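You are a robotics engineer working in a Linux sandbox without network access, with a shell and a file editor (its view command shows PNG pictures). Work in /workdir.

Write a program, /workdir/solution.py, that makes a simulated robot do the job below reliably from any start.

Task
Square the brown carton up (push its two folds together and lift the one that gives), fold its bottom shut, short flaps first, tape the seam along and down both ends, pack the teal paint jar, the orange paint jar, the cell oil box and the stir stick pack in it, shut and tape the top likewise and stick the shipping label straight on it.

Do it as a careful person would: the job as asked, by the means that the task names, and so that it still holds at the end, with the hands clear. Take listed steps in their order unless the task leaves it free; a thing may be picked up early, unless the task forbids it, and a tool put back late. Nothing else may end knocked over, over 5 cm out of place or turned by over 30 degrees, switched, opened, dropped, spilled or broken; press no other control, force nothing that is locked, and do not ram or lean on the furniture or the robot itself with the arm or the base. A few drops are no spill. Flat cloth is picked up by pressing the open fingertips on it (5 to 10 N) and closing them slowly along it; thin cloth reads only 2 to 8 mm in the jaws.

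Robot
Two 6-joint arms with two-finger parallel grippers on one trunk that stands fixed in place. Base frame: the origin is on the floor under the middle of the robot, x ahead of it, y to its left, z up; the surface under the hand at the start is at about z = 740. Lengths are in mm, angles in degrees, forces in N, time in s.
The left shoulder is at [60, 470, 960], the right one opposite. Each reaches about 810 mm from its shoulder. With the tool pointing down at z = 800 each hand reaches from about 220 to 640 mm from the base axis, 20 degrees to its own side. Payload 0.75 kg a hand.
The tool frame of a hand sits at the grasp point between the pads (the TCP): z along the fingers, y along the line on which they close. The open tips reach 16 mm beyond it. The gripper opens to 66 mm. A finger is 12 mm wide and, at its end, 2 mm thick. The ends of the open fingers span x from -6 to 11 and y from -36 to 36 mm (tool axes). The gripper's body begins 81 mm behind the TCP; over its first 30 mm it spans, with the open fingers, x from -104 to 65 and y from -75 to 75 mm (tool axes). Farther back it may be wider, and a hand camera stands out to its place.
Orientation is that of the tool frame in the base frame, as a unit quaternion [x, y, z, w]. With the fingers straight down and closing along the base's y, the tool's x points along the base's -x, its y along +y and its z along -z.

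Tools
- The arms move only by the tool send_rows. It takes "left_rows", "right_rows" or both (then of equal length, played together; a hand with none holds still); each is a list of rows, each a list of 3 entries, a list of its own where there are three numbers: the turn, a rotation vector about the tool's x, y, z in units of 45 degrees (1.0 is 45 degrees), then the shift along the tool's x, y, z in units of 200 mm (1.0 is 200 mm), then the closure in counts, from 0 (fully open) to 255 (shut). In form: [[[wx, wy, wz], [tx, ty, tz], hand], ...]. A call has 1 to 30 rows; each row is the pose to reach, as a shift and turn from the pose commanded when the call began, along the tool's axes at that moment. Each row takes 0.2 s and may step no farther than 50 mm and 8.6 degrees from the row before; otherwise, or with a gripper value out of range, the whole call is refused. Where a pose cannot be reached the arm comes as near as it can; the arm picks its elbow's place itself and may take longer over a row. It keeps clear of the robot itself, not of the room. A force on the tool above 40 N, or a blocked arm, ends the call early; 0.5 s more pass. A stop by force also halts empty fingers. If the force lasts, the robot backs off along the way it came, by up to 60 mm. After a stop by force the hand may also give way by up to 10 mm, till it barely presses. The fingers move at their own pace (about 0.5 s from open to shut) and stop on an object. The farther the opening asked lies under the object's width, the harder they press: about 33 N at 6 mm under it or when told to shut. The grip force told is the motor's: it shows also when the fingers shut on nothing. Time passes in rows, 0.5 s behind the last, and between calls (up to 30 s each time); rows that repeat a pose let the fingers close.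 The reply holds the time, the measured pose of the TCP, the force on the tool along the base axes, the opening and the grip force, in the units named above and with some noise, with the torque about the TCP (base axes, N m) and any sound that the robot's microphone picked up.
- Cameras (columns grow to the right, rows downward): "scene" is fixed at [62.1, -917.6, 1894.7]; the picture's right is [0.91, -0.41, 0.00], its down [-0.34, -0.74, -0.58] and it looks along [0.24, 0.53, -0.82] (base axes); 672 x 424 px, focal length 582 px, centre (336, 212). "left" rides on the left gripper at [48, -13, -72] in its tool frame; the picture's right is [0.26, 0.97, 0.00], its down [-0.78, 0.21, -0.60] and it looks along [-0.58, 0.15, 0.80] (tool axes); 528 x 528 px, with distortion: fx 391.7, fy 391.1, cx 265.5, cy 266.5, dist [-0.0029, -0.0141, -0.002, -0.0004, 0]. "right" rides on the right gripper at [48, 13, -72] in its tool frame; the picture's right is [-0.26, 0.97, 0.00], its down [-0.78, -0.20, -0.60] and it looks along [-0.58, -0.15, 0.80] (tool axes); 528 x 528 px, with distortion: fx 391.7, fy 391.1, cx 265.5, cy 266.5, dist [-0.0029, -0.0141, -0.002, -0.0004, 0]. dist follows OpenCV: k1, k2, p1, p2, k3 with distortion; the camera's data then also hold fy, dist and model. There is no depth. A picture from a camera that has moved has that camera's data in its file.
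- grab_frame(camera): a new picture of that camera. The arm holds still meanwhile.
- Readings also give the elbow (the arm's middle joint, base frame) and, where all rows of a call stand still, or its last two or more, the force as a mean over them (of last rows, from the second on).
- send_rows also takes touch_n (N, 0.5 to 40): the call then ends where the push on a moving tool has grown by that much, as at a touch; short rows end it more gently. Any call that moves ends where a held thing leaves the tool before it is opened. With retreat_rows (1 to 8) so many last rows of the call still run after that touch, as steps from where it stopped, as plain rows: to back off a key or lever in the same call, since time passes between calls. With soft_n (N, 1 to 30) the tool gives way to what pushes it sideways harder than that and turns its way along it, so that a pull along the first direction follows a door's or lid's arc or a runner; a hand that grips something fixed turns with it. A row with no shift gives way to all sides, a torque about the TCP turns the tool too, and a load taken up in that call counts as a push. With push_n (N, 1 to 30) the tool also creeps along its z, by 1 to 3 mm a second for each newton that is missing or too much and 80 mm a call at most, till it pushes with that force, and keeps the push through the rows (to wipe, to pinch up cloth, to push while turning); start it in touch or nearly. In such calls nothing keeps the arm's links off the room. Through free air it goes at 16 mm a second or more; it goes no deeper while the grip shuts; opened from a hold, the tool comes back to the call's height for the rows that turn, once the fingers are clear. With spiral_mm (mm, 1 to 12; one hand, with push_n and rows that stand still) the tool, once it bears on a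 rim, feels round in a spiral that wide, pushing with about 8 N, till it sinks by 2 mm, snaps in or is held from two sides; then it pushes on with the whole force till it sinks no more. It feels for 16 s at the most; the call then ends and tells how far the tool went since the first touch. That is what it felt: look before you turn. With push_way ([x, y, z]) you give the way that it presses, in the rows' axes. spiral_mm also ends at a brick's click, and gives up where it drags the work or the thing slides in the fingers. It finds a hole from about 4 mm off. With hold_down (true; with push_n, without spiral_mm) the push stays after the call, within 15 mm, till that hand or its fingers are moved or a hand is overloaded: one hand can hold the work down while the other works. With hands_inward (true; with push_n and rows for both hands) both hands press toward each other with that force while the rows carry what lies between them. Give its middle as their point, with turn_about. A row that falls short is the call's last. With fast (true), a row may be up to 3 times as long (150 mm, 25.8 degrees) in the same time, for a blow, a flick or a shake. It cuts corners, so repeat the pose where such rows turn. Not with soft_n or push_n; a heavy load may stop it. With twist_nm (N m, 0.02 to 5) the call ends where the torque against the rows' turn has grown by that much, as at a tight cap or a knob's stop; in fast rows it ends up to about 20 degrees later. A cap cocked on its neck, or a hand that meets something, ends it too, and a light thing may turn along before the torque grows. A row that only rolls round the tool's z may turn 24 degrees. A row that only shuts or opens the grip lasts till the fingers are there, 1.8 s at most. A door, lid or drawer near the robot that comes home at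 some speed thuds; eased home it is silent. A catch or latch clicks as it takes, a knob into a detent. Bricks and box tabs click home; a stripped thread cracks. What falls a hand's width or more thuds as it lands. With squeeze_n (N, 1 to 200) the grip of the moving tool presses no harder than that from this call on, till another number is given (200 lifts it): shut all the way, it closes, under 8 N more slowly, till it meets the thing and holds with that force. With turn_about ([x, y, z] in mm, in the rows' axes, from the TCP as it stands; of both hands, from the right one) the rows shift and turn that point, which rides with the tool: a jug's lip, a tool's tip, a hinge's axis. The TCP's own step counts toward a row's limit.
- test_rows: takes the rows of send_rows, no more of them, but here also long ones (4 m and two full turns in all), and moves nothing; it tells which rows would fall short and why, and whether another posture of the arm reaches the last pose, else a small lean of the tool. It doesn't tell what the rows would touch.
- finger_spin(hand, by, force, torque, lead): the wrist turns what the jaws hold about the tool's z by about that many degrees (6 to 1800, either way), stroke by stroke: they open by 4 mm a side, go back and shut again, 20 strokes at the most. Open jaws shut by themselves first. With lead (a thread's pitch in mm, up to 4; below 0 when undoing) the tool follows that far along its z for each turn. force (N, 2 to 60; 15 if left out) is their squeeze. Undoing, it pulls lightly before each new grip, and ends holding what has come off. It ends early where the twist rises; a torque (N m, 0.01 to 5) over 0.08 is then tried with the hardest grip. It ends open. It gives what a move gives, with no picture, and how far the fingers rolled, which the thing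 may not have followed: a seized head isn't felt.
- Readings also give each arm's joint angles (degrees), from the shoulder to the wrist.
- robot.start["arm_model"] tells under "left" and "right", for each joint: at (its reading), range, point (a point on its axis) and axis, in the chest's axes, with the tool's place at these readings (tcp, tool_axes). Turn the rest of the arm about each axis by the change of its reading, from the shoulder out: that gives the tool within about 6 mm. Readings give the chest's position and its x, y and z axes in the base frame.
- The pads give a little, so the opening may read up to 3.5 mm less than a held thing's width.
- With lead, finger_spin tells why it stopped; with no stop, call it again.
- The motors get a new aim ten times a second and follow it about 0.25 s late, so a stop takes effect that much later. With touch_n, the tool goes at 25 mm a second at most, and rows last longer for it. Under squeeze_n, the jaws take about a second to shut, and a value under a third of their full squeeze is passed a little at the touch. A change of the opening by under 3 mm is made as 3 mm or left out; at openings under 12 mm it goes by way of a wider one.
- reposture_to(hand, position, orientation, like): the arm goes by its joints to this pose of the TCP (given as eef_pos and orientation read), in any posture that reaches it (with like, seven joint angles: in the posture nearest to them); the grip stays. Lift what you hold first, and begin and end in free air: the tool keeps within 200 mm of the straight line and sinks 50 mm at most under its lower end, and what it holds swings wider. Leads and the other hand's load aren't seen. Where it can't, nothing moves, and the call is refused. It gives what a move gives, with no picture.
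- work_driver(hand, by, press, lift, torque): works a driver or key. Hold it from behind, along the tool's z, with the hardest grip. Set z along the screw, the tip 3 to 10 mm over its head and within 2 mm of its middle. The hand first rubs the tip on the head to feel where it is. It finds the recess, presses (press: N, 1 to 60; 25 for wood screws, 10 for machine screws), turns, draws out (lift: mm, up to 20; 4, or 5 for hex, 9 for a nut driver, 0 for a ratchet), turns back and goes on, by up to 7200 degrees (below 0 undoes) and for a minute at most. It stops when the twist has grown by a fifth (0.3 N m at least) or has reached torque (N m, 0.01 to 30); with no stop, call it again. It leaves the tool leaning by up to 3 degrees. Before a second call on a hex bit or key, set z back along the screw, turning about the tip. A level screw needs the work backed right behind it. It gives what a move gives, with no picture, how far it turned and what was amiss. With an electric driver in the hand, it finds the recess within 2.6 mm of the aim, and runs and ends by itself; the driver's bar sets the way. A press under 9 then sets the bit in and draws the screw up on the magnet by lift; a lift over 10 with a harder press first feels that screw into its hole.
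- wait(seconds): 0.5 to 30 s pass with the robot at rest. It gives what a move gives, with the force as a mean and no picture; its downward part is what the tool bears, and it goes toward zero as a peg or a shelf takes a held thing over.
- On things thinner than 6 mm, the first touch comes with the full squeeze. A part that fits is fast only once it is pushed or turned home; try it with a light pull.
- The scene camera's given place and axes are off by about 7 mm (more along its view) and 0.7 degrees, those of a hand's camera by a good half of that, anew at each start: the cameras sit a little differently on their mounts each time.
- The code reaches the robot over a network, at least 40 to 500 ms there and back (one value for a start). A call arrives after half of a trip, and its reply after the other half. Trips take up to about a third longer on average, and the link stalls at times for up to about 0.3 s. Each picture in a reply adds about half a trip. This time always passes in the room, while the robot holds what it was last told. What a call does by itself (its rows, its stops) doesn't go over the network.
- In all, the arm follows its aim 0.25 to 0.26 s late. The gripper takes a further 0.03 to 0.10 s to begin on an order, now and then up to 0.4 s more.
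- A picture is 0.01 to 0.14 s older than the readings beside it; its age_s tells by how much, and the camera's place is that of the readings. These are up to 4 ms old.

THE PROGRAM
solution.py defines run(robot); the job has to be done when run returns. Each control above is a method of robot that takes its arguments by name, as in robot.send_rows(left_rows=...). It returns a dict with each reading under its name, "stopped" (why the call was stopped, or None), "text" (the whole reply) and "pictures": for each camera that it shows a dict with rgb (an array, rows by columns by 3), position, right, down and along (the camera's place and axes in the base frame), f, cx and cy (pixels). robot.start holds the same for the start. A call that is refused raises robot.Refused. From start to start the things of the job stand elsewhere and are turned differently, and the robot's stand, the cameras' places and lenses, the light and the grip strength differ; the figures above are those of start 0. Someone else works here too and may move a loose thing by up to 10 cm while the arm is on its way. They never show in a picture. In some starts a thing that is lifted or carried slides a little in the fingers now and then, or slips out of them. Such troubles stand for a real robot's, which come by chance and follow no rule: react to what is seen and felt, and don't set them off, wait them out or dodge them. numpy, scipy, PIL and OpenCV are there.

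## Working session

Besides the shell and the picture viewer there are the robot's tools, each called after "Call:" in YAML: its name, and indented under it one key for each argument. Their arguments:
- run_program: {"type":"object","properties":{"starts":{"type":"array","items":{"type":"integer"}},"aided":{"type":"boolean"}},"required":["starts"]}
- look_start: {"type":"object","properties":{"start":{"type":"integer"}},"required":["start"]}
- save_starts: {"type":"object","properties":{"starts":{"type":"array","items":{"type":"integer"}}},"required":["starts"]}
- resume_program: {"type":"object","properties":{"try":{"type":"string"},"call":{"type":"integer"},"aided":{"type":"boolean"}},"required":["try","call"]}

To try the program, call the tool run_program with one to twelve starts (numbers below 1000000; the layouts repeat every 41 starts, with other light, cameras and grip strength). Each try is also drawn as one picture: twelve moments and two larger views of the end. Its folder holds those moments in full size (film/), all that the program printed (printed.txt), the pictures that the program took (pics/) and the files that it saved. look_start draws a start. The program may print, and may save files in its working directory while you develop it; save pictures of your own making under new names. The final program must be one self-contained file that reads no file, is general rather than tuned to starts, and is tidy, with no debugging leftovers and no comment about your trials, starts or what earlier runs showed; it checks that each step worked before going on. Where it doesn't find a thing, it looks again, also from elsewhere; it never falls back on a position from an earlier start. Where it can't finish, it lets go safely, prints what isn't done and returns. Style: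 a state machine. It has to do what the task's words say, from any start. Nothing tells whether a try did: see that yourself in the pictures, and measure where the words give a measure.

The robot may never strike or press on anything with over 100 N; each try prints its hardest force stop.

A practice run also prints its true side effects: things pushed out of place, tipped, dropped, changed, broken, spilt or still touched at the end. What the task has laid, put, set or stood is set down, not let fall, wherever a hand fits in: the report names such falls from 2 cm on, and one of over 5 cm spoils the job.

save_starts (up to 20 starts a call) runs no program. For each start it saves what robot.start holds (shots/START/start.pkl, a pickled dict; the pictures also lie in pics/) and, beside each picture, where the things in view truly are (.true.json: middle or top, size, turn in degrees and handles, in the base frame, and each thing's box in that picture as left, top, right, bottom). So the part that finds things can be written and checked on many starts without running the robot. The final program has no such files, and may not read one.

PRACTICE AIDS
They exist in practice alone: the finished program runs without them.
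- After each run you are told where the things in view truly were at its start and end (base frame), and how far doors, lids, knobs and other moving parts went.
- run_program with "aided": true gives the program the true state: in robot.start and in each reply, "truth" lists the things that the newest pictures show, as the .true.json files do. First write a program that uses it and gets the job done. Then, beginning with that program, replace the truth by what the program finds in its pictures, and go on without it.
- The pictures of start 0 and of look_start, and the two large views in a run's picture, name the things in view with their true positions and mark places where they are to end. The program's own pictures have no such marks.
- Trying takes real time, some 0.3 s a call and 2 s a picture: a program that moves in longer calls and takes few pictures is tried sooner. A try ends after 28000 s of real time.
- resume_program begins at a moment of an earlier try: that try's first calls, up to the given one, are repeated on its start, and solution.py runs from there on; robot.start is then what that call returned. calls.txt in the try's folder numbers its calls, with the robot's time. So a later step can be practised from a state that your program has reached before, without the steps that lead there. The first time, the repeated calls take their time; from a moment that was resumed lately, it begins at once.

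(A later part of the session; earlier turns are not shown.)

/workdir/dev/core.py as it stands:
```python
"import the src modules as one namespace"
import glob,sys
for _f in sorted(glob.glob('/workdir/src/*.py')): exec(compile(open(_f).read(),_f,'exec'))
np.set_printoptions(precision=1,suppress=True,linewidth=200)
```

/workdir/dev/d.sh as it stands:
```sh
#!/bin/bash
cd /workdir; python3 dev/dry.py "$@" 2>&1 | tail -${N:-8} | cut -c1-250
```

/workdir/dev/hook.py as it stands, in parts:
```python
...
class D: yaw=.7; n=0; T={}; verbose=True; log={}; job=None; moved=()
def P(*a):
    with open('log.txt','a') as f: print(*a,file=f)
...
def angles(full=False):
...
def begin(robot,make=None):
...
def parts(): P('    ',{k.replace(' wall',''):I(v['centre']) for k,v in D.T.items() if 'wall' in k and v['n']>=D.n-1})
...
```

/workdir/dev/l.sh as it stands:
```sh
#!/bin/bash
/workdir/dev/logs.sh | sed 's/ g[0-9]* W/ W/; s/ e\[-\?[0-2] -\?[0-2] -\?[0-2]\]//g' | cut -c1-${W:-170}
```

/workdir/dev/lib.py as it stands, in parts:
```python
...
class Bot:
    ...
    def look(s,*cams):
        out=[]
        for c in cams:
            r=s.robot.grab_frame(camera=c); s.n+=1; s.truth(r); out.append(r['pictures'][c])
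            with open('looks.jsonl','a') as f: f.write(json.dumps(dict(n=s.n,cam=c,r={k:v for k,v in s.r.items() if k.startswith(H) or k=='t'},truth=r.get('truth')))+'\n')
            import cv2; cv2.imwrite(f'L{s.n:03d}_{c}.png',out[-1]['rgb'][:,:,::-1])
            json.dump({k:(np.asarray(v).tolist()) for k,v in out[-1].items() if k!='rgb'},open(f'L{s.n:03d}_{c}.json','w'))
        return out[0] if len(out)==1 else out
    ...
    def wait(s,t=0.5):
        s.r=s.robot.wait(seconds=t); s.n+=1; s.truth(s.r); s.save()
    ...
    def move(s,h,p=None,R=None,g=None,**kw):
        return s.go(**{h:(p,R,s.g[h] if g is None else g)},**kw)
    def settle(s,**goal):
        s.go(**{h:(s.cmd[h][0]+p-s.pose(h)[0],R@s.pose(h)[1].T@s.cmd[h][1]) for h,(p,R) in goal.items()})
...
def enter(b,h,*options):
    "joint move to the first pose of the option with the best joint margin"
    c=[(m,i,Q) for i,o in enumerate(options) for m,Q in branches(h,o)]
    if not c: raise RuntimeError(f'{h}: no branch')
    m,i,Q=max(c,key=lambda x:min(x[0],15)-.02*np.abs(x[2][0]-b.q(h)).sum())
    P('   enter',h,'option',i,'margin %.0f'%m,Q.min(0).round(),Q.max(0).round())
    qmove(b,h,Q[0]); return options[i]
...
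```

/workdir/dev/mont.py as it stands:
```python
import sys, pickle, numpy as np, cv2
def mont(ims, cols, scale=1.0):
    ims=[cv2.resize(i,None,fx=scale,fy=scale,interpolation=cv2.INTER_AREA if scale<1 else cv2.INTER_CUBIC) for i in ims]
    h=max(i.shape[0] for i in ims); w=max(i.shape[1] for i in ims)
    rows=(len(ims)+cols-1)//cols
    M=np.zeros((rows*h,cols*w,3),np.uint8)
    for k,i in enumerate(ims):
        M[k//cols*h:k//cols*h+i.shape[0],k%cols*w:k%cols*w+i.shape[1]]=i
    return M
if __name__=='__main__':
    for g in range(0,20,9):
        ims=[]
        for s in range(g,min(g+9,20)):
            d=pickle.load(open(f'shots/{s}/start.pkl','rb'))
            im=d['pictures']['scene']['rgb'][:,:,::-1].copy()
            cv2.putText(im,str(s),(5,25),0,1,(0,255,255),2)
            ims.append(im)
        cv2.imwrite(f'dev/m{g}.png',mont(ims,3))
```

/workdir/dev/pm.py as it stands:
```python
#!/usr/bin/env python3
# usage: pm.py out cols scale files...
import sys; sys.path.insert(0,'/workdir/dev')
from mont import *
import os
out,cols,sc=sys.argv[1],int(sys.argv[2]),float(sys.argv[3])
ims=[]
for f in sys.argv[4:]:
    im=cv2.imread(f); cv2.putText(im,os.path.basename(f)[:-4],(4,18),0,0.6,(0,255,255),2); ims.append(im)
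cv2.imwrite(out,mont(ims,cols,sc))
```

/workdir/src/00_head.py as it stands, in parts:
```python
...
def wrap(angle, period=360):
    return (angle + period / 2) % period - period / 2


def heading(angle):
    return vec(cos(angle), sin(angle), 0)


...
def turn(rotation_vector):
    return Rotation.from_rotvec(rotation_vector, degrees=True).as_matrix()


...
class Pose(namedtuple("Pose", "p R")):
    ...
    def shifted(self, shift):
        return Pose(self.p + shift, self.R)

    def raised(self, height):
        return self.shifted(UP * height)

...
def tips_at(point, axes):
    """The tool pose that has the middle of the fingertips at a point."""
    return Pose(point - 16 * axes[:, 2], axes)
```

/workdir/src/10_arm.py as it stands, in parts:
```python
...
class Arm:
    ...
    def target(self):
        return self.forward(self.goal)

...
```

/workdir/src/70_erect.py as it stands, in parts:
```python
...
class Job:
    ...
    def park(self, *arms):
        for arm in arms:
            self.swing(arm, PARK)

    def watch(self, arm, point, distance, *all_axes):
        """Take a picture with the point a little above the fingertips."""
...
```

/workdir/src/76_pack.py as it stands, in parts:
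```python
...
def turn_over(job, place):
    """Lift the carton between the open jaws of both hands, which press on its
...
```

```bash
cd /workdir; cat > dev/exp.py <<'E'
from hook import *
def run(robot):
    j=begin(robot); rig=j.rig; L,R=rig.arms; D.inside=True
    core.see_box(j); turn_over(j,Box(355,-215,95,ON_BOTTOM)); rig.look(); P(angles(1))
    j.park(L); core.see_box(j)
    j.watch(R,j.box.at(0,0,-30),330,*[aim(az,54,180) for az in (5,25,-15)]); P(angles(1))
E
dev/d.sh 077_start7 260; cat dev/logs.sh dev/last.sh
```

```text
dry end 284
#!/bin/bash
n=$(ls /workdir/runs | tail -1 | cut -d_ -f1)
for d in /workdir/runs/${n}_*; do echo "== $(basename $d)"; cat $d/log.txt; grep -A12 Traceback $d/printed.txt | tail -8; done
#!/bin/bash
ls -d /workdir/runs/* | tail -1
```

Call:
resume_program:
  try: "077_start7"
  call: 260
  aided: true

```text
start 7: the program ran to its end; ended at 560 s after 19 calls; force stops 1, the hardest at 40 N; side effects: kit box back bottom is still touched; picture: runs/078_start7/film.png
truly, at the start (base frame, mm): brown carton middle [393.0, -88.0, 742.0], turned -87.0 degrees; teal paint jar middle [440.0, 258.0, 769.0], turned -91.0 degrees; brown carton inside top [349.0, -90.0, 818.0], turned -87.0 degrees; orange paint jar middle [438.0, 158.0, 769.0], turned -91.0 degrees; cell oil box middle [341.0, 275.0, 766.0], turned -91.0 degrees; stir stick pack middle [339.0, 172.0, 761.0], turned -91.0 degrees; shipping label middle [576.0, 122.0, 815.0], turned -91.0 degrees; order board middle [384.0, 209.0, 744.0], turned -91.0 degrees; brown carton left bottom flap middle [307.0, -62.0, 748.0], turned to 0.0 degrees (shut 90.0, open 0.0); brown carton front bottom flap middle [305.0, -92.0, 742.0], turned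 to 0.0 degrees (shut 90.0, open 0.0); brown carton left wall middle [392.0, -58.0, 748.0], turned to 2.0 degrees (shut 90.0, open 0.0); brown carton back bottom flap middle [312.0, -242.0, 751.0], turned to 0.0 degrees (shut 90.0, open 0.0); brown carton back wall middle [401.0, -238.0, 751.0], turned to 178.0 degrees (shut 90.0, open 0.0); brown carton left top flap middle [477.0, -53.0, 748.0], turned to 0.0 degrees (shut 90.0, open 0.0); brown carton front top flap middle [482.0, -83.0, 742.0], turned to 0.0 degrees (shut 90.0, open 0.0); brown carton right bottom flap middle [318.0, -272.0, 744.0], turned to -0.0 degrees (shut 90.0, open 0.0)
truly, at the end (base frame, mm): brown carton middle [210.0, -131.0, 862.0], turned -87.0 degrees; teal paint jar middle [440.0, 258.0, 769.0], turned -91.0 degrees; brown carton inside top [285.0, -127.0, 909.0], turned -87.0 degrees; orange paint jar middle [438.0, 158.0, 769.0], turned -91.0 degrees; cell oil box middle [341.0, 275.0, 766.0], turned -91.0 degrees; stir stick pack middle [339.0, 172.0, 761.0], turned -91.0 degrees; shipping label middle [576.0, 122.0, 815.0], turned -91.0 degrees; brown carton back bottom flap middle [324.0, -124.0, 916.0], turned to 90.4 degrees (shut 90.0, open 0.0); brown carton back wall middle [363.0, -122.0, 866.0], turned to 90.0 degrees (shut 90.0, open 0.0); brown carton right bottom flap middle [289.0, -195.0, 910.0], turned to 91.3 degrees (shut 90.0, open 0.0); brown carton front bottom flap middle [247.0, -129.0, 914.0], turned to 90.4 degrees (shut 90.0, open 0.0); brown carton right wall middle [293.0, -233.0, 864.0], turned to 90.0 degrees (shut 90.0, open 0.0); brown carton right top flap middle [295.0, -233.0, 779.0], turned to 0.3 degrees (shut 90.0, open 0.0); brown carton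 left wall middle [280.0, -20.0, 864.0], turned to 90.0 degrees (shut 90.0, open 0.0); brown carton back top flap middle [366.0, -121.0, 778.0], turned to -0.3 degrees (shut 90.0, open 0.0); brown carton left top flap middle [282.0, -20.0, 779.0], turned to 0.1 degrees (shut 90.0, open 0.0)
truly, parts that move: brown carton left bottom flap turns from 90 (shut) to 0 (open) degrees: 0 at the start, 0 to 167.7 on the way, 91.7 at the end; brown carton front bottom flap turns from 90 (shut) to 0 (open) degrees: 0 at the start, -2.2 to 90.5 on the way, 90.4 at the end; brown carton left wall turns from 90 (shut) to 0 (open) degrees: 2 at the start, 2 to 135 on the way, 90 at the end; brown carton back bottom flap turns from 90 (shut) to 0 (open) degrees: 0 at the start, -20.4 to 90.6 on the way, 90.4 at the end; brown carton back wall turns from 90 (shut) to 0 (open) degrees: 178 at the start, 45 to 178 on the way, 90 at the end; brown carton left top flap turns from 90 (shut) to 0 (open) degrees: 0 at the start, 0 to 0.1 on the way, 0.1 at the end; brown carton front top flap turns from 90 (shut) to 0 (open) degrees: 0 at the start, -1.6 to 1.3 on the way, 0.9 at the end; brown carton right bottom flap turns from 90 (shut) to 0 (open) degrees: -0 at the start, -0 to 156.3 on the way, 91.3 at the end
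```

```bash
cd /workdir; dev/l.sh; cat runs/078_start7/printed.txt | head; python3 -c "
import cv2; im=cv2.imread('runs/078_start7/film.png'); print(im.shape); cv2.imwrite('dev/a.png',cv2.resize(im,None,fx=.7,fy=.7,interpolation=cv2.INTER_AREA))"
```

```text
== 078_start7
resumed from /workdir/runs/077_start7/states.bin 260 dist 1.0
   box [384 -114 911] seam 147 W 90 age 0
#262 l [315 -63 1010] F[3 -7 -3] W90 B:92,92,90,90 in[384 -114 911 -33]
#263 l [278 -43 947] F[0 2 3] W90 B:92,92,90,90 in[384 -114 911 -33]
#266 r [491 -186 948] F[-11 -5 -2] W90 B:92,92,90,90 in[384 -114 911 -33]
#267 l [277 -43 868] F[1 -4 3] g66 r [490 -185 868] F[3 1 3] W90 B:92,92,90,90 in[384 -114 911 -33]
#268 r [491 -185 866] F[-3 -2 3] W90 B:92,92,90,90 in[384 -114 911 -33]
#269 l [292 -49 868] e[3 3 1] F[-6 10 0] g66 r [477 -172 867] e[-3 5 0] F[12 3 -2] W90 B:92,92,90,90 in[381 -111 911 -32]
#270 l [307 -31 866] F[2 -9 -4] g66 r [448 -202 866] e[-4 5 -1] F[13 0 -2] W90 B:92,92,90,90 in[369 -120 911 -49]
#271 l [331 -21 867] F[4 -7 -4] g66 r [414 -225 867] e[-3 5 0] F[8 -2 -4] W90 B:92,92,90,90 in[350 -130 911 -67]
#272 l [355 -20 868] e[-5 -2 1] F[-6 10 2] g66 r [378 -238 866] e[-2 4 0] F[8 -3 -4] W90 B:92,91,90,90 in[331 -130 911 -84]
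#273 l [355 -21 868] e[-5 -3 2] F[-6 11 3] g66 r [377 -239 866] e[-2 4 -1] F[7 -4 -5] W90 B:92,91,90,90 in[331 -131 911 -84]
#274 l [348 -26 923] e[-12 -8 1] F[0 -1 -5] g66 r [371 -230 922] e[-8 12 1] F[-1 0 -6] W90 B:92,91,90,90 in[330 -123 911 -86]
#275 l [370 -22 952] e[9 0 30] F[9 0 7] g64 r [374 -230 922] e[-5 8 0] F[4 -2 2] W90 B:92,91,90,90 in[314 -124 910 -86]
#276 l [345 -28 925] e[-15 -10 4] F[-7 7 0] g66 r [371 -230 922] e[-9 12 0] F[0 0 -5] W90 B:91,91,90,90 in[287 -123 909 -86]
    STOPPED 277 stopped in row 15 (left hand): the force on the tool passed its limit at 40 N (the readings are from
#279 l [338 -135 915] F[1 -2 -1] g66 r [358 -316 825] F[4 0 -3] W90 B:91,91,90,90 in[287 -124 909 -86]
FAILED 279 Stopped('stopped in row 15 (left hand): the force on the tool passed its limit at 40 N (the readings are from after the stop); the commanded pose is now the me
(1000, 1280, 3)
```

View /workdir/dev/a.png

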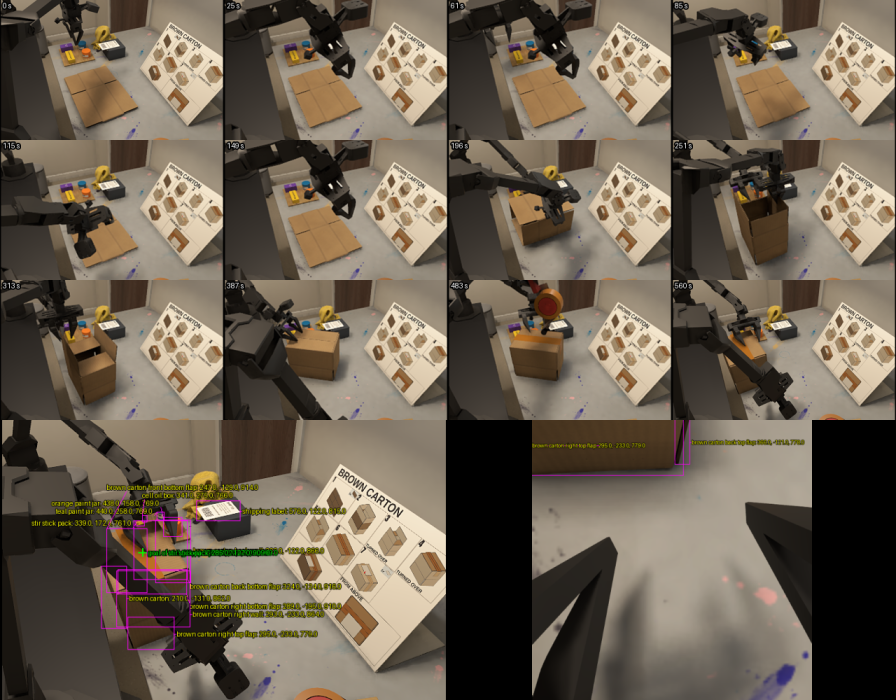

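```bash
cd /workdir; cat > dev/exp.py <<'E'
from hook import *
def run(robot):
    j=begin(robot); rig=j.rig; L,R=rig.arms; D.inside=True
    b=core.see_box(j); seam=95+wrap(b.seam-95,180); u=heading(seam); c=b.at(0,0,-60)
    def hands(c,dip,out=0,roll=0):
        reach=HALF_LONG+6*abs(sin(dip))+out
        return (tips_at(c+reach*u,turn(roll*u)@aim(seam+180,dip)),tips_at(c-reach*u,turn((roll-20)*u)@aim(seam,dip)))
    rig.move(L.target.shifted(14*u),R.target.shifted(-14*u),mm=6)
    rig.move(*hands(c,42,12),mm=12); rig.settle(L,R)
    def sq(c,f,**k): rig.move(*hands(c,42,-3),relax=False,push={L:-f*u,R:f*u},**k)
    sq(c,4,mm=5); sq(c,12,mm=5)
    for d in (10,20,30): sq(c+vec(d,0,0),12,mm=5)
    for h in (5,10,20,30,40): sq(c+vec(30,0,h),12,mm=5)
    parts(); rig.wait(5); P(angles(1)); parts()
E
dev/d.sh 078_start7 273
```

```text
dry end 287
```

Call:
resume_program:
  try: "078_start7"
  call: 273
  aided: true

```text
start 7: the program ran to its end; ended at 567 s after 14 calls; force stops 0; side effects: kit box right is still touched; kit box left is still touched; picture: runs/079_start7/film.png
truly, at the start (base frame, mm): brown carton middle [393.0, -88.0, 742.0], turned -87.0 degrees; teal paint jar middle [440.0, 258.0, 769.0], turned -91.0 degrees; brown carton inside top [349.0, -90.0, 818.0], turned -87.0 degrees; orange paint jar middle [438.0, 158.0, 769.0], turned -91.0 degrees; cell oil box middle [341.0, 275.0, 766.0], turned -91.0 degrees; stir stick pack middle [339.0, 172.0, 761.0], turned -91.0 degrees; shipping label middle [576.0, 122.0, 815.0], turned -91.0 degrees; order board middle [384.0, 209.0, 744.0], turned -91.0 degrees; brown carton left bottom flap middle [307.0, -62.0, 748.0], turned to 0.0 degrees (shut 90.0,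 open 0.0); brown carton front bottom flap middle [305.0, -92.0, 742.0], turned to 0.0 degrees (shut 90.0, open 0.0); brown carton left wall middle [392.0, -58.0, 748.0], turned to 2.0 degrees (shut 90.0, open 0.0); brown carton back bottom flap middle [312.0, -242.0, 751.0], turned to 0.0 degrees (shut 90.0, open 0.0); brown carton back wall middle [401.0, -238.0, 751.0], turned to 178.0 degrees (shut 90.0, open 0.0); brown carton left top flap middle [477.0, -53.0, 748.0], turned to 0.0 degrees (shut 90.0, open 0.0); brown carton front top flap middle [482.0, -83.0, 742.0], turned to 0.0 degrees (shut 90.0, open 0.0); brown carton right bottom flap middle [318.0, -272.0, 744.0], turned to -0.0 degrees (shut 90.0, open 0.0)
truly, at the end (base frame, mm): brown carton middle [254.0, -140.0, 866.0], turned -85.0 degrees; teal paint jar middle [440.0, 258.0, 769.0], turned -91.0 degrees; brown carton inside top [330.0, -134.0, 911.0], turned -85.0 degrees; orange paint jar middle [438.0, 158.0, 769.0], turned -91.0 degrees; cell oil box middle [341.0, 275.0, 766.0], turned -91.0 degrees; stir stick pack middle [339.0, 172.0, 761.0], turned -91.0 degrees; shipping label middle [576.0, 122.0, 815.0], turned -91.0 degrees; brown carton right wall middle [339.0, -240.0, 866.0], turned to 90.0 degrees (shut 90.0, open 0.0); brown carton right bottom flap middle [336.0, -202.0, 913.0], turned to 90.7 degrees (shut 90.0, open 0.0); brown carton back bottom flap middle [369.0, -131.0, 917.0], turned to 90.4 degrees (shut 90.0, open 0.0); brown carton right top flap middle [339.0, -240.0, 782.0], turned to -0.0 degrees (shut 90.0, open 0.0); brown carton front bottom flap middle [292.0, -137.0, 917.0], turned to 90.3 degrees (shut 90.0, open 0.0); brown carton back wall middle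 [407.0, -127.0, 866.0], turned to 90.0 degrees (shut 90.0, open 0.0); brown carton back top flap middle [406.0, -128.0, 778.0], turned to 1.0 degrees (shut 90.0, open 0.0); brown carton front top flap middle [254.0, -140.0, 778.0], turned to 0.9 degrees (shut 90.0, open 0.0); order board middle [384.0, 209.0, 744.0], turned -91.0 degrees
truly, parts that move: brown carton left bottom flap turns from 90 (shut) to 0 (open) degrees: 0 at the start, 0 to 0 on the way, 0 at the end; brown carton front bottom flap turns from 90 (shut) to 0 (open) degrees: 0 at the start, 0 to 90.4 on the way, 90.3 at the end; brown carton left wall turns from 90 (shut) to 0 (open) degrees: 2 at the start, 2 to 2 on the way, 2 at the end; brown carton back bottom flap turns from 90 (shut) to 0 (open) degrees: 0 at the start, 0 to 90.5 on the way, 90.4 at the end; brown carton back wall turns from 90 (shut) to 0 (open) degrees: 178 at the start, 89.9 to 178 on the way, 90 at the end; brown carton left top flap turns from 90 (shut) to 0 (open) degrees: 0 at the start, 0 to 0 on the way, 0 at the end; brown carton front top flap turns from 90 (shut) to 0 (open) degrees: 0 at the start, 0 to 0.9 on the way, 0.9 at the end; brown carton right bottom flap turns from 90 (shut) to 0 (open) degrees: -0 at the start, -0 to 92.2 on the way, 90.7 at the end
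```

```bash
cd /workdir; dev/l.sh
```

```text
== 079_start7
resumed from /workdir/runs/078_start7/states.bin 273 dist 1.0
   box [331 -131 911] seam 96 W 90 age 0
#275 l [358 -4 867] F[6 -9 -5] g66 r [379 -254 867] F[6 2 -4] W90 B:-,91,90,90 in[331 -130 911 -84]
#276 l [318 -7 859] F[6 -8 -5] g66 r [343 -255 860] F[6 0 -4] W90 B:-,91,90,90 in[331 -130 911 -84]
#277 l [317 -22 860] e[-3 0 1] F[-6 9 2] g66 r [341 -240 859] F[-4 -4 2] W90 B:-,91,90,90 in[331 -128 911 -84]
#278 l [318 -22 859] F[-5 17 4] g66 r [341 -240 859] F[-4 -14 3] W90 B:-,91,90,90 in[331 -128 911 -84]
#279 l [326 -21 857] e[-4 1 -1] F[-8 18 3] g66 r [349 -239 858] F[-6 -12 2] W90 B:-,91,90,90 in[331 -128 911 -84]
#280 l [337 -21 857] e[-3 1 -2] F[-8 21 3] g66 r [360 -239 858] F[-6 -12 1] W90 B:-,91,90,90 in[332 -129 911 -84]
#281 l [347 -21 856] e[-3 1 -3] F[-8 19 3] g66 r [368 -238 858] e[-3 2 -1] F[-6 -12 2] W90 B:-,91,90,90 in[332 -130 911 -84]
#282 l [348 -20 862] F[0 10 -8] g66 r [369 -238 865] e[-3 2 1] F[-1 -10 -6] W90 B:-,91,90,90 in[332 -129 911 -84]
#283 l [348 -20 866] e[-1 2 -3] F[0 10 -5] g66 r [369 -238 870] e[-3 2 1] F[0 -10 -5] W90 B:-,91,90,90 in[332 -129 911 -84]
#284 l [348 -20 875] e[-1 2 -4] F[1 9 -5] g66 r [370 -238 879] F[1 -10 -6] W90 B:-,91,90,90 in[332 -130 911 -84]
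#285 l [349 -21 886] F[-1 10 -6] g66 r [370 -239 889] F[0 -10 -6] W90 B:-,91,90,90 in[332 -130 911 -84]
#286 l [348 -21 897] F[0 9 -5] g66 r [369 -238 900] e[-3 2 1] F[0 -10 -5] W90 B:-,90,90,90 in[332 -130 911 -84]
     {'back': '[409 -122 866]', 'right': '[342 -236 866]'}
W90 B:-,90,90,90 in[332 -130 911 -84]
     {'back': '[409 -122 866]', 'right': '[342 -236 866]'}
```

```bash
cd /workdir; cat > dev/exp.py <<'E'
from hook import *
def run(robot):
    j=begin(robot); rig=j.rig; L,R=rig.arms; D.inside=True
    rig.look(L); rig.look(R); rig.look()
    def test(name,dip,grip,f=10,roll=0):
        P(name); D.verbose=False
        u=heading(j.box.seam); rig.move(L.target.shifted(18*u),R.target.shifted(-18*u),mm=6)
        b=core.see_box(j); seam=b.seam; u=heading(seam); c=b.at(0,0,-65)
        def hands(c,out=0):
            reach=HALF_LONG+6*abs(sin(dip))+out
            return (tips_at(c+reach*u,aim(seam+180,dip,roll)),tips_at(c-reach*u,turn(-20*u)@aim(seam,dip,roll)))
        L.grip=R.grip=grip
        rig.move(*hands(c,12),mm=12); rig.settle(L,R)
        def sq(c,f,**k): rig.move(*hands(c,-3),relax=False,push={L:-f*u,R:f*u},**k)
        sq(c,4,mm=5); D.verbose=True; sq(c,f,mm=5)
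        sq(c+vec(15,0,0),f,mm=5); sq(c+vec(15,0,15),f,mm=5); sq(c+vec(15,0,0),f,mm=5)
    test('shut 42',42,SHUT); test('open 25',25,OPEN); test('open 42 4N',42,OPEN,4)
E
dev/d.sh 079_start7 286
```

```text
FAILED 299 Trouble('the right arm cannot follow its path') [('exp.py', 17), ('exp.py', 13), ('20_rig.py', 88), ('20_rig.py', 83)]
dry end 299
```

Call:
resume_program:
  try: "079_start7"
  call: 286
  aided: true

```text
start 7: the program ran to its end; ended at 579 s after 14 calls; force stops 0; side effects: none; picture: runs/080_start7/film.png
truly, at the start (base frame, mm): brown carton middle [393.0, -88.0, 742.0], turned -87.0 degrees; teal paint jar middle [440.0, 258.0, 769.0], turned -91.0 degrees; brown carton inside top [349.0, -90.0, 818.0], turned -87.0 degrees; orange paint jar middle [438.0, 158.0, 769.0], turned -91.0 degrees; cell oil box middle [341.0, 275.0, 766.0], turned -91.0 degrees; stir stick pack middle [339.0, 172.0, 761.0], turned -91.0 degrees; shipping label middle [576.0, 122.0, 815.0], turned -91.0 degrees; order board middle [384.0, 209.0, 744.0], turned -91.0 degrees; brown carton left bottom flap middle [307.0, -62.0, 748.0], turned to 0.0 degrees (shut 90.0, open 0.0); brown carton front bottom flap middle [305.0, -92.0, 742.0], turned to 0.0 degrees (shut 90.0, open 0.0); brown carton left wall middle [392.0, -58.0, 748.0], turned to 2.0 degrees (shut 90.0, open 0.0); brown carton back bottom flap middle [312.0, -242.0, 751.0], turned to 0.0 degrees (shut 90.0, open 0.0); brown carton back wall middle [401.0, -238.0, 751.0], turned to 178.0 degrees (shut 90.0, open 0.0); brown carton left top flap middle [477.0, -53.0, 748.0], turned to 0.0 degrees (shut 90.0, open 0.0); brown carton front top flap middle [482.0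, -83.0, 742.0], turned to 0.0 degrees (shut 90.0, open 0.0); brown carton right bottom flap middle [318.0, -272.0, 744.0], turned to -0.0 degrees (shut 90.0, open 0.0)
truly, at the end (base frame, mm): brown carton middle [252.0, -137.0, 866.0], turned -85.0 degrees; teal paint jar middle [440.0, 258.0, 769.0], turned -91.0 degrees; brown carton inside top [329.0, -131.0, 911.0], turned -85.0 degrees; orange paint jar middle [438.0, 158.0, 769.0], turned -91.0 degrees; cell oil box middle [341.0, 275.0, 766.0], turned -91.0 degrees; shipping label middle [576.0, 122.0, 815.0], turned -91.0 degrees; brown carton left wall middle [320.0, -24.0, 866.0], turned to 90.0 degrees (shut 90.0, open 0.0); brown carton right wall middle [338.0, -237.0, 866.0], turned to 90.0 degrees (shut 90.0, open 0.0); brown carton left bottom flap middle [323.0, -62.0, 911.0], turned to 92.6 degrees (shut 90.0, open 0.0); brown carton right bottom flap middle [334.0, -199.0, 913.0], turned to 90.4 degrees (shut 90.0, open 0.0); brown carton left top flap middle [320.0, -24.0, 782.0], turned to 0.0 degrees (shut 90.0, open 0.0); brown carton right top flap middle [337.0, -237.0, 782.0], turned to -0.0 degrees (shut 90.0, open 0.0); brown carton back bottom flap middle [367.0, -127.0, 917.0], turned to 90.3 degrees (shut 90.0, open 0.0); brown carton back wall middle [405.0, -124.0, 866.0], turned to 90.0 degrees (shut 90.0, open 0.0); brown carton front bottom flap middle [290.0, -134.0, 917.0], turned to 90.3 degrees (shut 90.0, open 0.0); brown carton back top flap middle [405.0, -124.0, 778.0], turned to 0.8 degrees (shut 90.0, open 0.0)
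truly, parts that move: brown carton left bottom flap turns from 90 (shut) to 0 (open) degrees: 0 at the start, 0 to 92.7 on the way, 92.6 at the end; brown carton front bottom flap turns from 90 (shut) to 0 (open) degrees: 0 at the start, 0 to 90.4 on the way, 90.3 at the end; brown carton left wall turns from 90 (shut) to 0 (open) degrees: 2 at the start, 2 to 90.1 on the way, 90 at the end; brown carton back bottom flap turns from 90 (shut) to 0 (open) degrees: 0 at the start, 0 to 90.4 on the way, 90.3 at the end; brown carton back wall turns from 90 (shut) to 0 (open) degrees: 178 at the start, 90 to 178 on the way, 90 at the end; brown carton left top flap turns from 90 (shut) to 0 (open) degrees: 0 at the start, 0 to 0 on the way, 0 at the end; brown carton front top flap turns from 90 (shut) to 0 (open) degrees: 0 at the start, 0 to 0.9 on the way, 0.9 at the end; brown carton right bottom flap turns from 90 (shut) to 0 (open) degrees: -0 at the start, -0 to 91.8 on the way, 90.4 at the end
```

```bash
cd /workdir; dev/l.sh | sed 's/W90 B:[^ ]*//'; r=$(dev/last.sh); python3 dev/pm.py dev/a.png 2 0.8 $r/L287_left.png $r/L288_right.png
```

```text
== 080_start7
resumed from /workdir/runs/079_start7/states.bin 286 dist 0.5
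shut 42
   box [332 -130 911] seam 96 W 90 age 5
#295 l [321 -21 851] F[-1 10 2] g0 r [342 -238 853] F[0 -9 1] 
#296 l [332 -20 851] e[-4 1 -3] F[-8 18 3] g0 r [354 -237 853] e[-4 2 -1] F[-6 -10 1] 
#297 l [331 -20 863] e[-5 1 -6] F[-2 9 -6] g0 r [354 -238 869] e[-3 1 0] F[-1 -8 -6] 
#298 l [334 -21 852] F[2 7 2] g0 r [357 -239 853] F[2 -10 3] 
open 25
   box [331 -127 911] seam 96 W 90 age 0
FAILED 300 Trouble('the right arm cannot follow its path') [('exp.py', 17), ('exp.py', 13), ('20_rig.py', 88), ('20_rig.py', 83)]
```

View /workdir/dev/a.png

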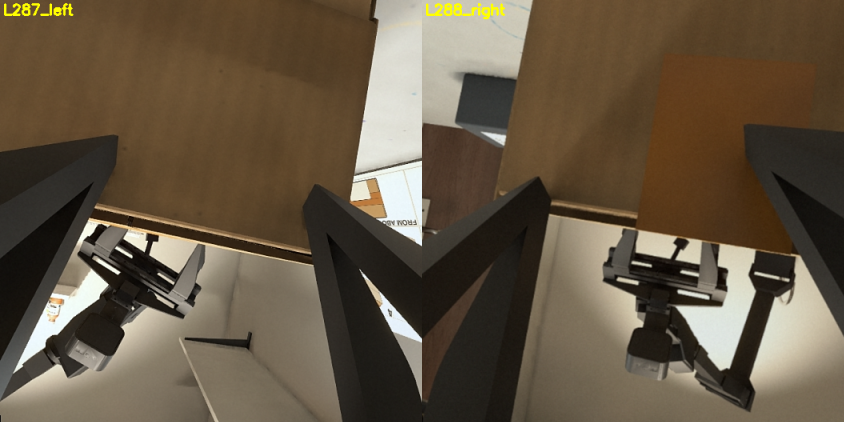

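```bash
cd /workdir; cat > dev/exp.py <<'E'
from hook import *
def run(robot):
    j=begin(robot); rig=j.rig; L,R=rig.arms; D.inside=True; D.verbose=False
    b=core.see_box(j); n=b.across
    j.watch(L,b.at(108,0,-20),250,*[b.aim(az,dip,180) for az in (180,160) for dip in (10,20)])
    def hands(c,out=0): return (tips_at(c+(HALF_SHORT+4+out)*n,b.aim(112,42)),tips_at(c-(HALF_SHORT+4+out)*n,b.aim(-80,48)))
    c=b.at(0,0,-45); L.grip=R.grip=SHUT
    for a,up,dn in zip(rig.arms,hands(c+80*UP,14),hands(c,0)): j.enter(a,[up,dn])
    rig.move(*hands(c,12),mm=15); rig.settle(L,R); rig.look(); D.verbose=True
    def sq(c,f,**k): rig.move(*hands(c,-2),relax=False,push={L:-f*n,R:f*n},**k); P('    gap %.1f'%((L.tips-R.tips)@n))
    sq(c,3,mm=5); sq(c,7,mm=5)
    for h in (8,16,28): sq(c+h*UP,7,mm=5)
    parts(); sq(c,7,mm=5); D.verbose=False
    rig.move(*hands(c,14),mm=6); rig.move(*hands(c+100*UP,14)); j.park(L); b=core.see_box(j)
    p=tips_at(b.at(0,-40,2),b.aim(-90,75)); rig.reach(R,[p.raised(50),p.raised(10)]); rig.look(); D.verbose=True
    for d in (0,15,30): rig.go(R,p.shifted(d*b.across),mm=6,relax=False,push={R:-5*UP})
E
dev/d.sh 077_start7 260
```

```text
dry end 285
```

Call:
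resume_program:
  try: "077_start7"
  call: 260
  aided: true

```text
start 7: the program ran to its end; ended at 565 s after 27 calls; force stops 0; side effects: kit box front bottom is still touched; picture: runs/081_start7/film.png
truly, at the start (base frame, mm): brown carton middle [393.0, -88.0, 742.0], turned -87.0 degrees; teal paint jar middle [440.0, 258.0, 769.0], turned -91.0 degrees; brown carton inside top [349.0, -90.0, 818.0], turned -87.0 degrees; orange paint jar middle [438.0, 158.0, 769.0], turned -91.0 degrees; cell oil box middle [341.0, 275.0, 766.0], turned -91.0 degrees; stir stick pack middle [339.0, 172.0, 761.0], turned -91.0 degrees; shipping label middle [576.0, 122.0, 815.0], turned -91.0 degrees; order board middle [384.0, 209.0, 744.0], turned -91.0 degrees; brown carton left bottom flap middle [307.0, -62.0, 748.0], turned to 0.0 degrees (shut 90.0, open 0.0); brown carton front bottom flap middle [305.0, -92.0, 742.0], turned to 0.0 degrees (shut 90.0, open 0.0); brown carton left wall middle [392.0, -58.0, 748.0], turned to 2.0 degrees (shut 90.0, open 0.0); brown carton back bottom flap middle [312.0, -242.0, 751.0], turned to 0.0 degrees (shut 90.0, open 0.0); brown carton back wall middle [401.0, -238.0, 751.0], turned to 178.0 degrees (shut 90.0, open 0.0); brown carton left top flap middle [477.0, -53.0, 748.0], turned to 0.0 degrees (shut 90.0, open 0.0); brown carton front top flap middle [482.0, -83.0, 742.0], turned to 0.0 degrees (shut 90.0, open 0.0); brown carton right bottom flap middle [318.0, -272.0, 744.0], turned to -0.0 degrees (shut 90.0, open 0.0)
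truly, at the end (base frame, mm): brown carton middle [354.0, -166.0, 866.0], turned -33.0 degrees; brown carton inside top [395.0, -102.0, 911.0], turned -33.0 degrees; cell oil box middle [341.0, 275.0, 766.0], turned -91.0 degrees; stir stick pack middle [339.0, 172.0, 761.0], turned -91.0 degrees; shipping label middle [576.0, 122.0, 815.0], turned -91.0 degrees; brown carton front bottom flap middle [374.0, -134.0, 917.0], turned to 90.4 degrees (shut 90.0, open 0.0); brown carton left bottom flap middle [338.0, -64.0, 911.0], turned to 92.7 degrees (shut 90.0, open 0.0); brown carton back bottom flap middle [416.0, -69.0, 917.0], turned to 90.4 degrees (shut 90.0, open 0.0); brown carton right bottom flap middle [453.0, -139.0, 912.0], turned to 91.4 degrees (shut 90.0, open 0.0); brown carton left wall middle [305.0, -44.0, 866.0], turned to 90.0 degrees (shut 90.0, open 0.0); brown carton right wall middle [485.0, -159.0, 866.0], turned to 90.1 degrees (shut 90.0, open 0.0); brown carton back wall middle [437.0, -37.0, 866.0], turned to 90.0 degrees (shut 90.0, open 0.0); brown carton front top flap middle [353.0, -167.0, 778.0], turned to -2.1 degrees (shut 90.0, open 0.0); brown carton left top flap middle [305.0, -44.0, 782.0], turned to 0.0 degrees (shut 90.0, open 0.0); brown carton right top flap middle [485.0, -159.0, 782.0], turned to -0.0 degrees (shut 90.0, open 0.0); brown carton back top flap middle [435.0, -39.0, 778.0], turned to 3.3 degrees (shut 90.0, open 0.0)
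truly, parts that move: brown carton left bottom flap turns from 90 (shut) to 0 (open) degrees: 0 at the start, 0 to 92.9 on the way, 92.7 at the end; brown carton front bottom flap turns from 90 (shut) to 0 (open) degrees: 0 at the start, 0 to 90.4 on the way, 90.4 at the end; brown carton left wall turns from 90 (shut) to 0 (open) degrees: 2 at the start, 2 to 90.1 on the way, 90 at the end; brown carton back bottom flap turns from 90 (shut) to 0 (open) degrees: 0 at the start, 0 to 90.5 on the way, 90.4 at the end; brown carton back wall turns from 90 (shut) to 0 (open) degrees: 178 at the start, 89.9 to 178 on the way, 90 at the end; brown carton left top flap turns from 90 (shut) to 0 (open) degrees: 0 at the start, 0 to 0 on the way, 0 at the end; brown carton front top flap turns from 90 (shut) to 0 (open) degrees: 0 at the start, -2.2 to 0.9 on the way, -2.1 at the end; brown carton right bottom flap turns from 90 (shut) to 0 (open) degrees: -0 at the start, -0 to 92.2 on the way, 91.4 at the end
```

```bash
cd /workdir; dev/l.sh | sed 's/W90 B:[^ ]*//'; r=$(dev/last.sh); python3 dev/pm.py dev/a.png 1 0.8 $r/L*_left.png
```

```text
== 081_start7
resumed from /workdir/runs/077_start7/states.bin 260 dist 1.0
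   box [384 -114 911] seam 147 W 90 age 0
#272 l [427 -50 873] e[-2 -3 -1] F[-8 12 2] g0 r [340 -183 872] F[-7 -7 1]  in[383 -115 911 -32]
    gap 159.1
#273 l [427 -49 873] F[-6 13 1] g0 r [340 -182 872] F[-7 -9 3]  in[383 -115 911 -32]
    gap 158.8
#274 l [427 -50 884] e[-2 -3 2] F[15 -4 -4] g0 r [339 -182 879] e[-2 -1 -3] F[-4 -7 -5]  in[383 -115 911 -32]
    gap 158.9
#275 l [426 -49 890] F[8 2 -5] g0 r [339 -181 886] e[-1 0 -4] F[-4 -5 -6]  in[383 -115 911 -32]
    gap 158.7
#276 l [426 -49 899] e[-2 -2 -3] F[4 5 -6] g0 r [339 -181 899] e[-1 0 -3] F[-4 -5 -5]  in[383 -114 911 -32]
    gap 158.9
     {'left': '[294 -56 866]', 'back': '[425 -50 866]', 'right': '[473 -172 866]'}
#277 l [427 -48 875] F[6 3 3] g0 r [340 -181 873] F[-2 -4 3]  in[384 -114 911 -33]
    gap 159.0
   box [380 -118 911] seam 148 W 90 age 0
#285 r [359 -152 921] F[2 4 11]  in[381 -117 911 -32]
#286 r [367 -142 921] F[-6 -7 3]  in[388 -107 911 -31]
#287 r [375 -130 920] e[0 -3 0] F[-7 -8 3]  in[396 -97 911 -32]
```

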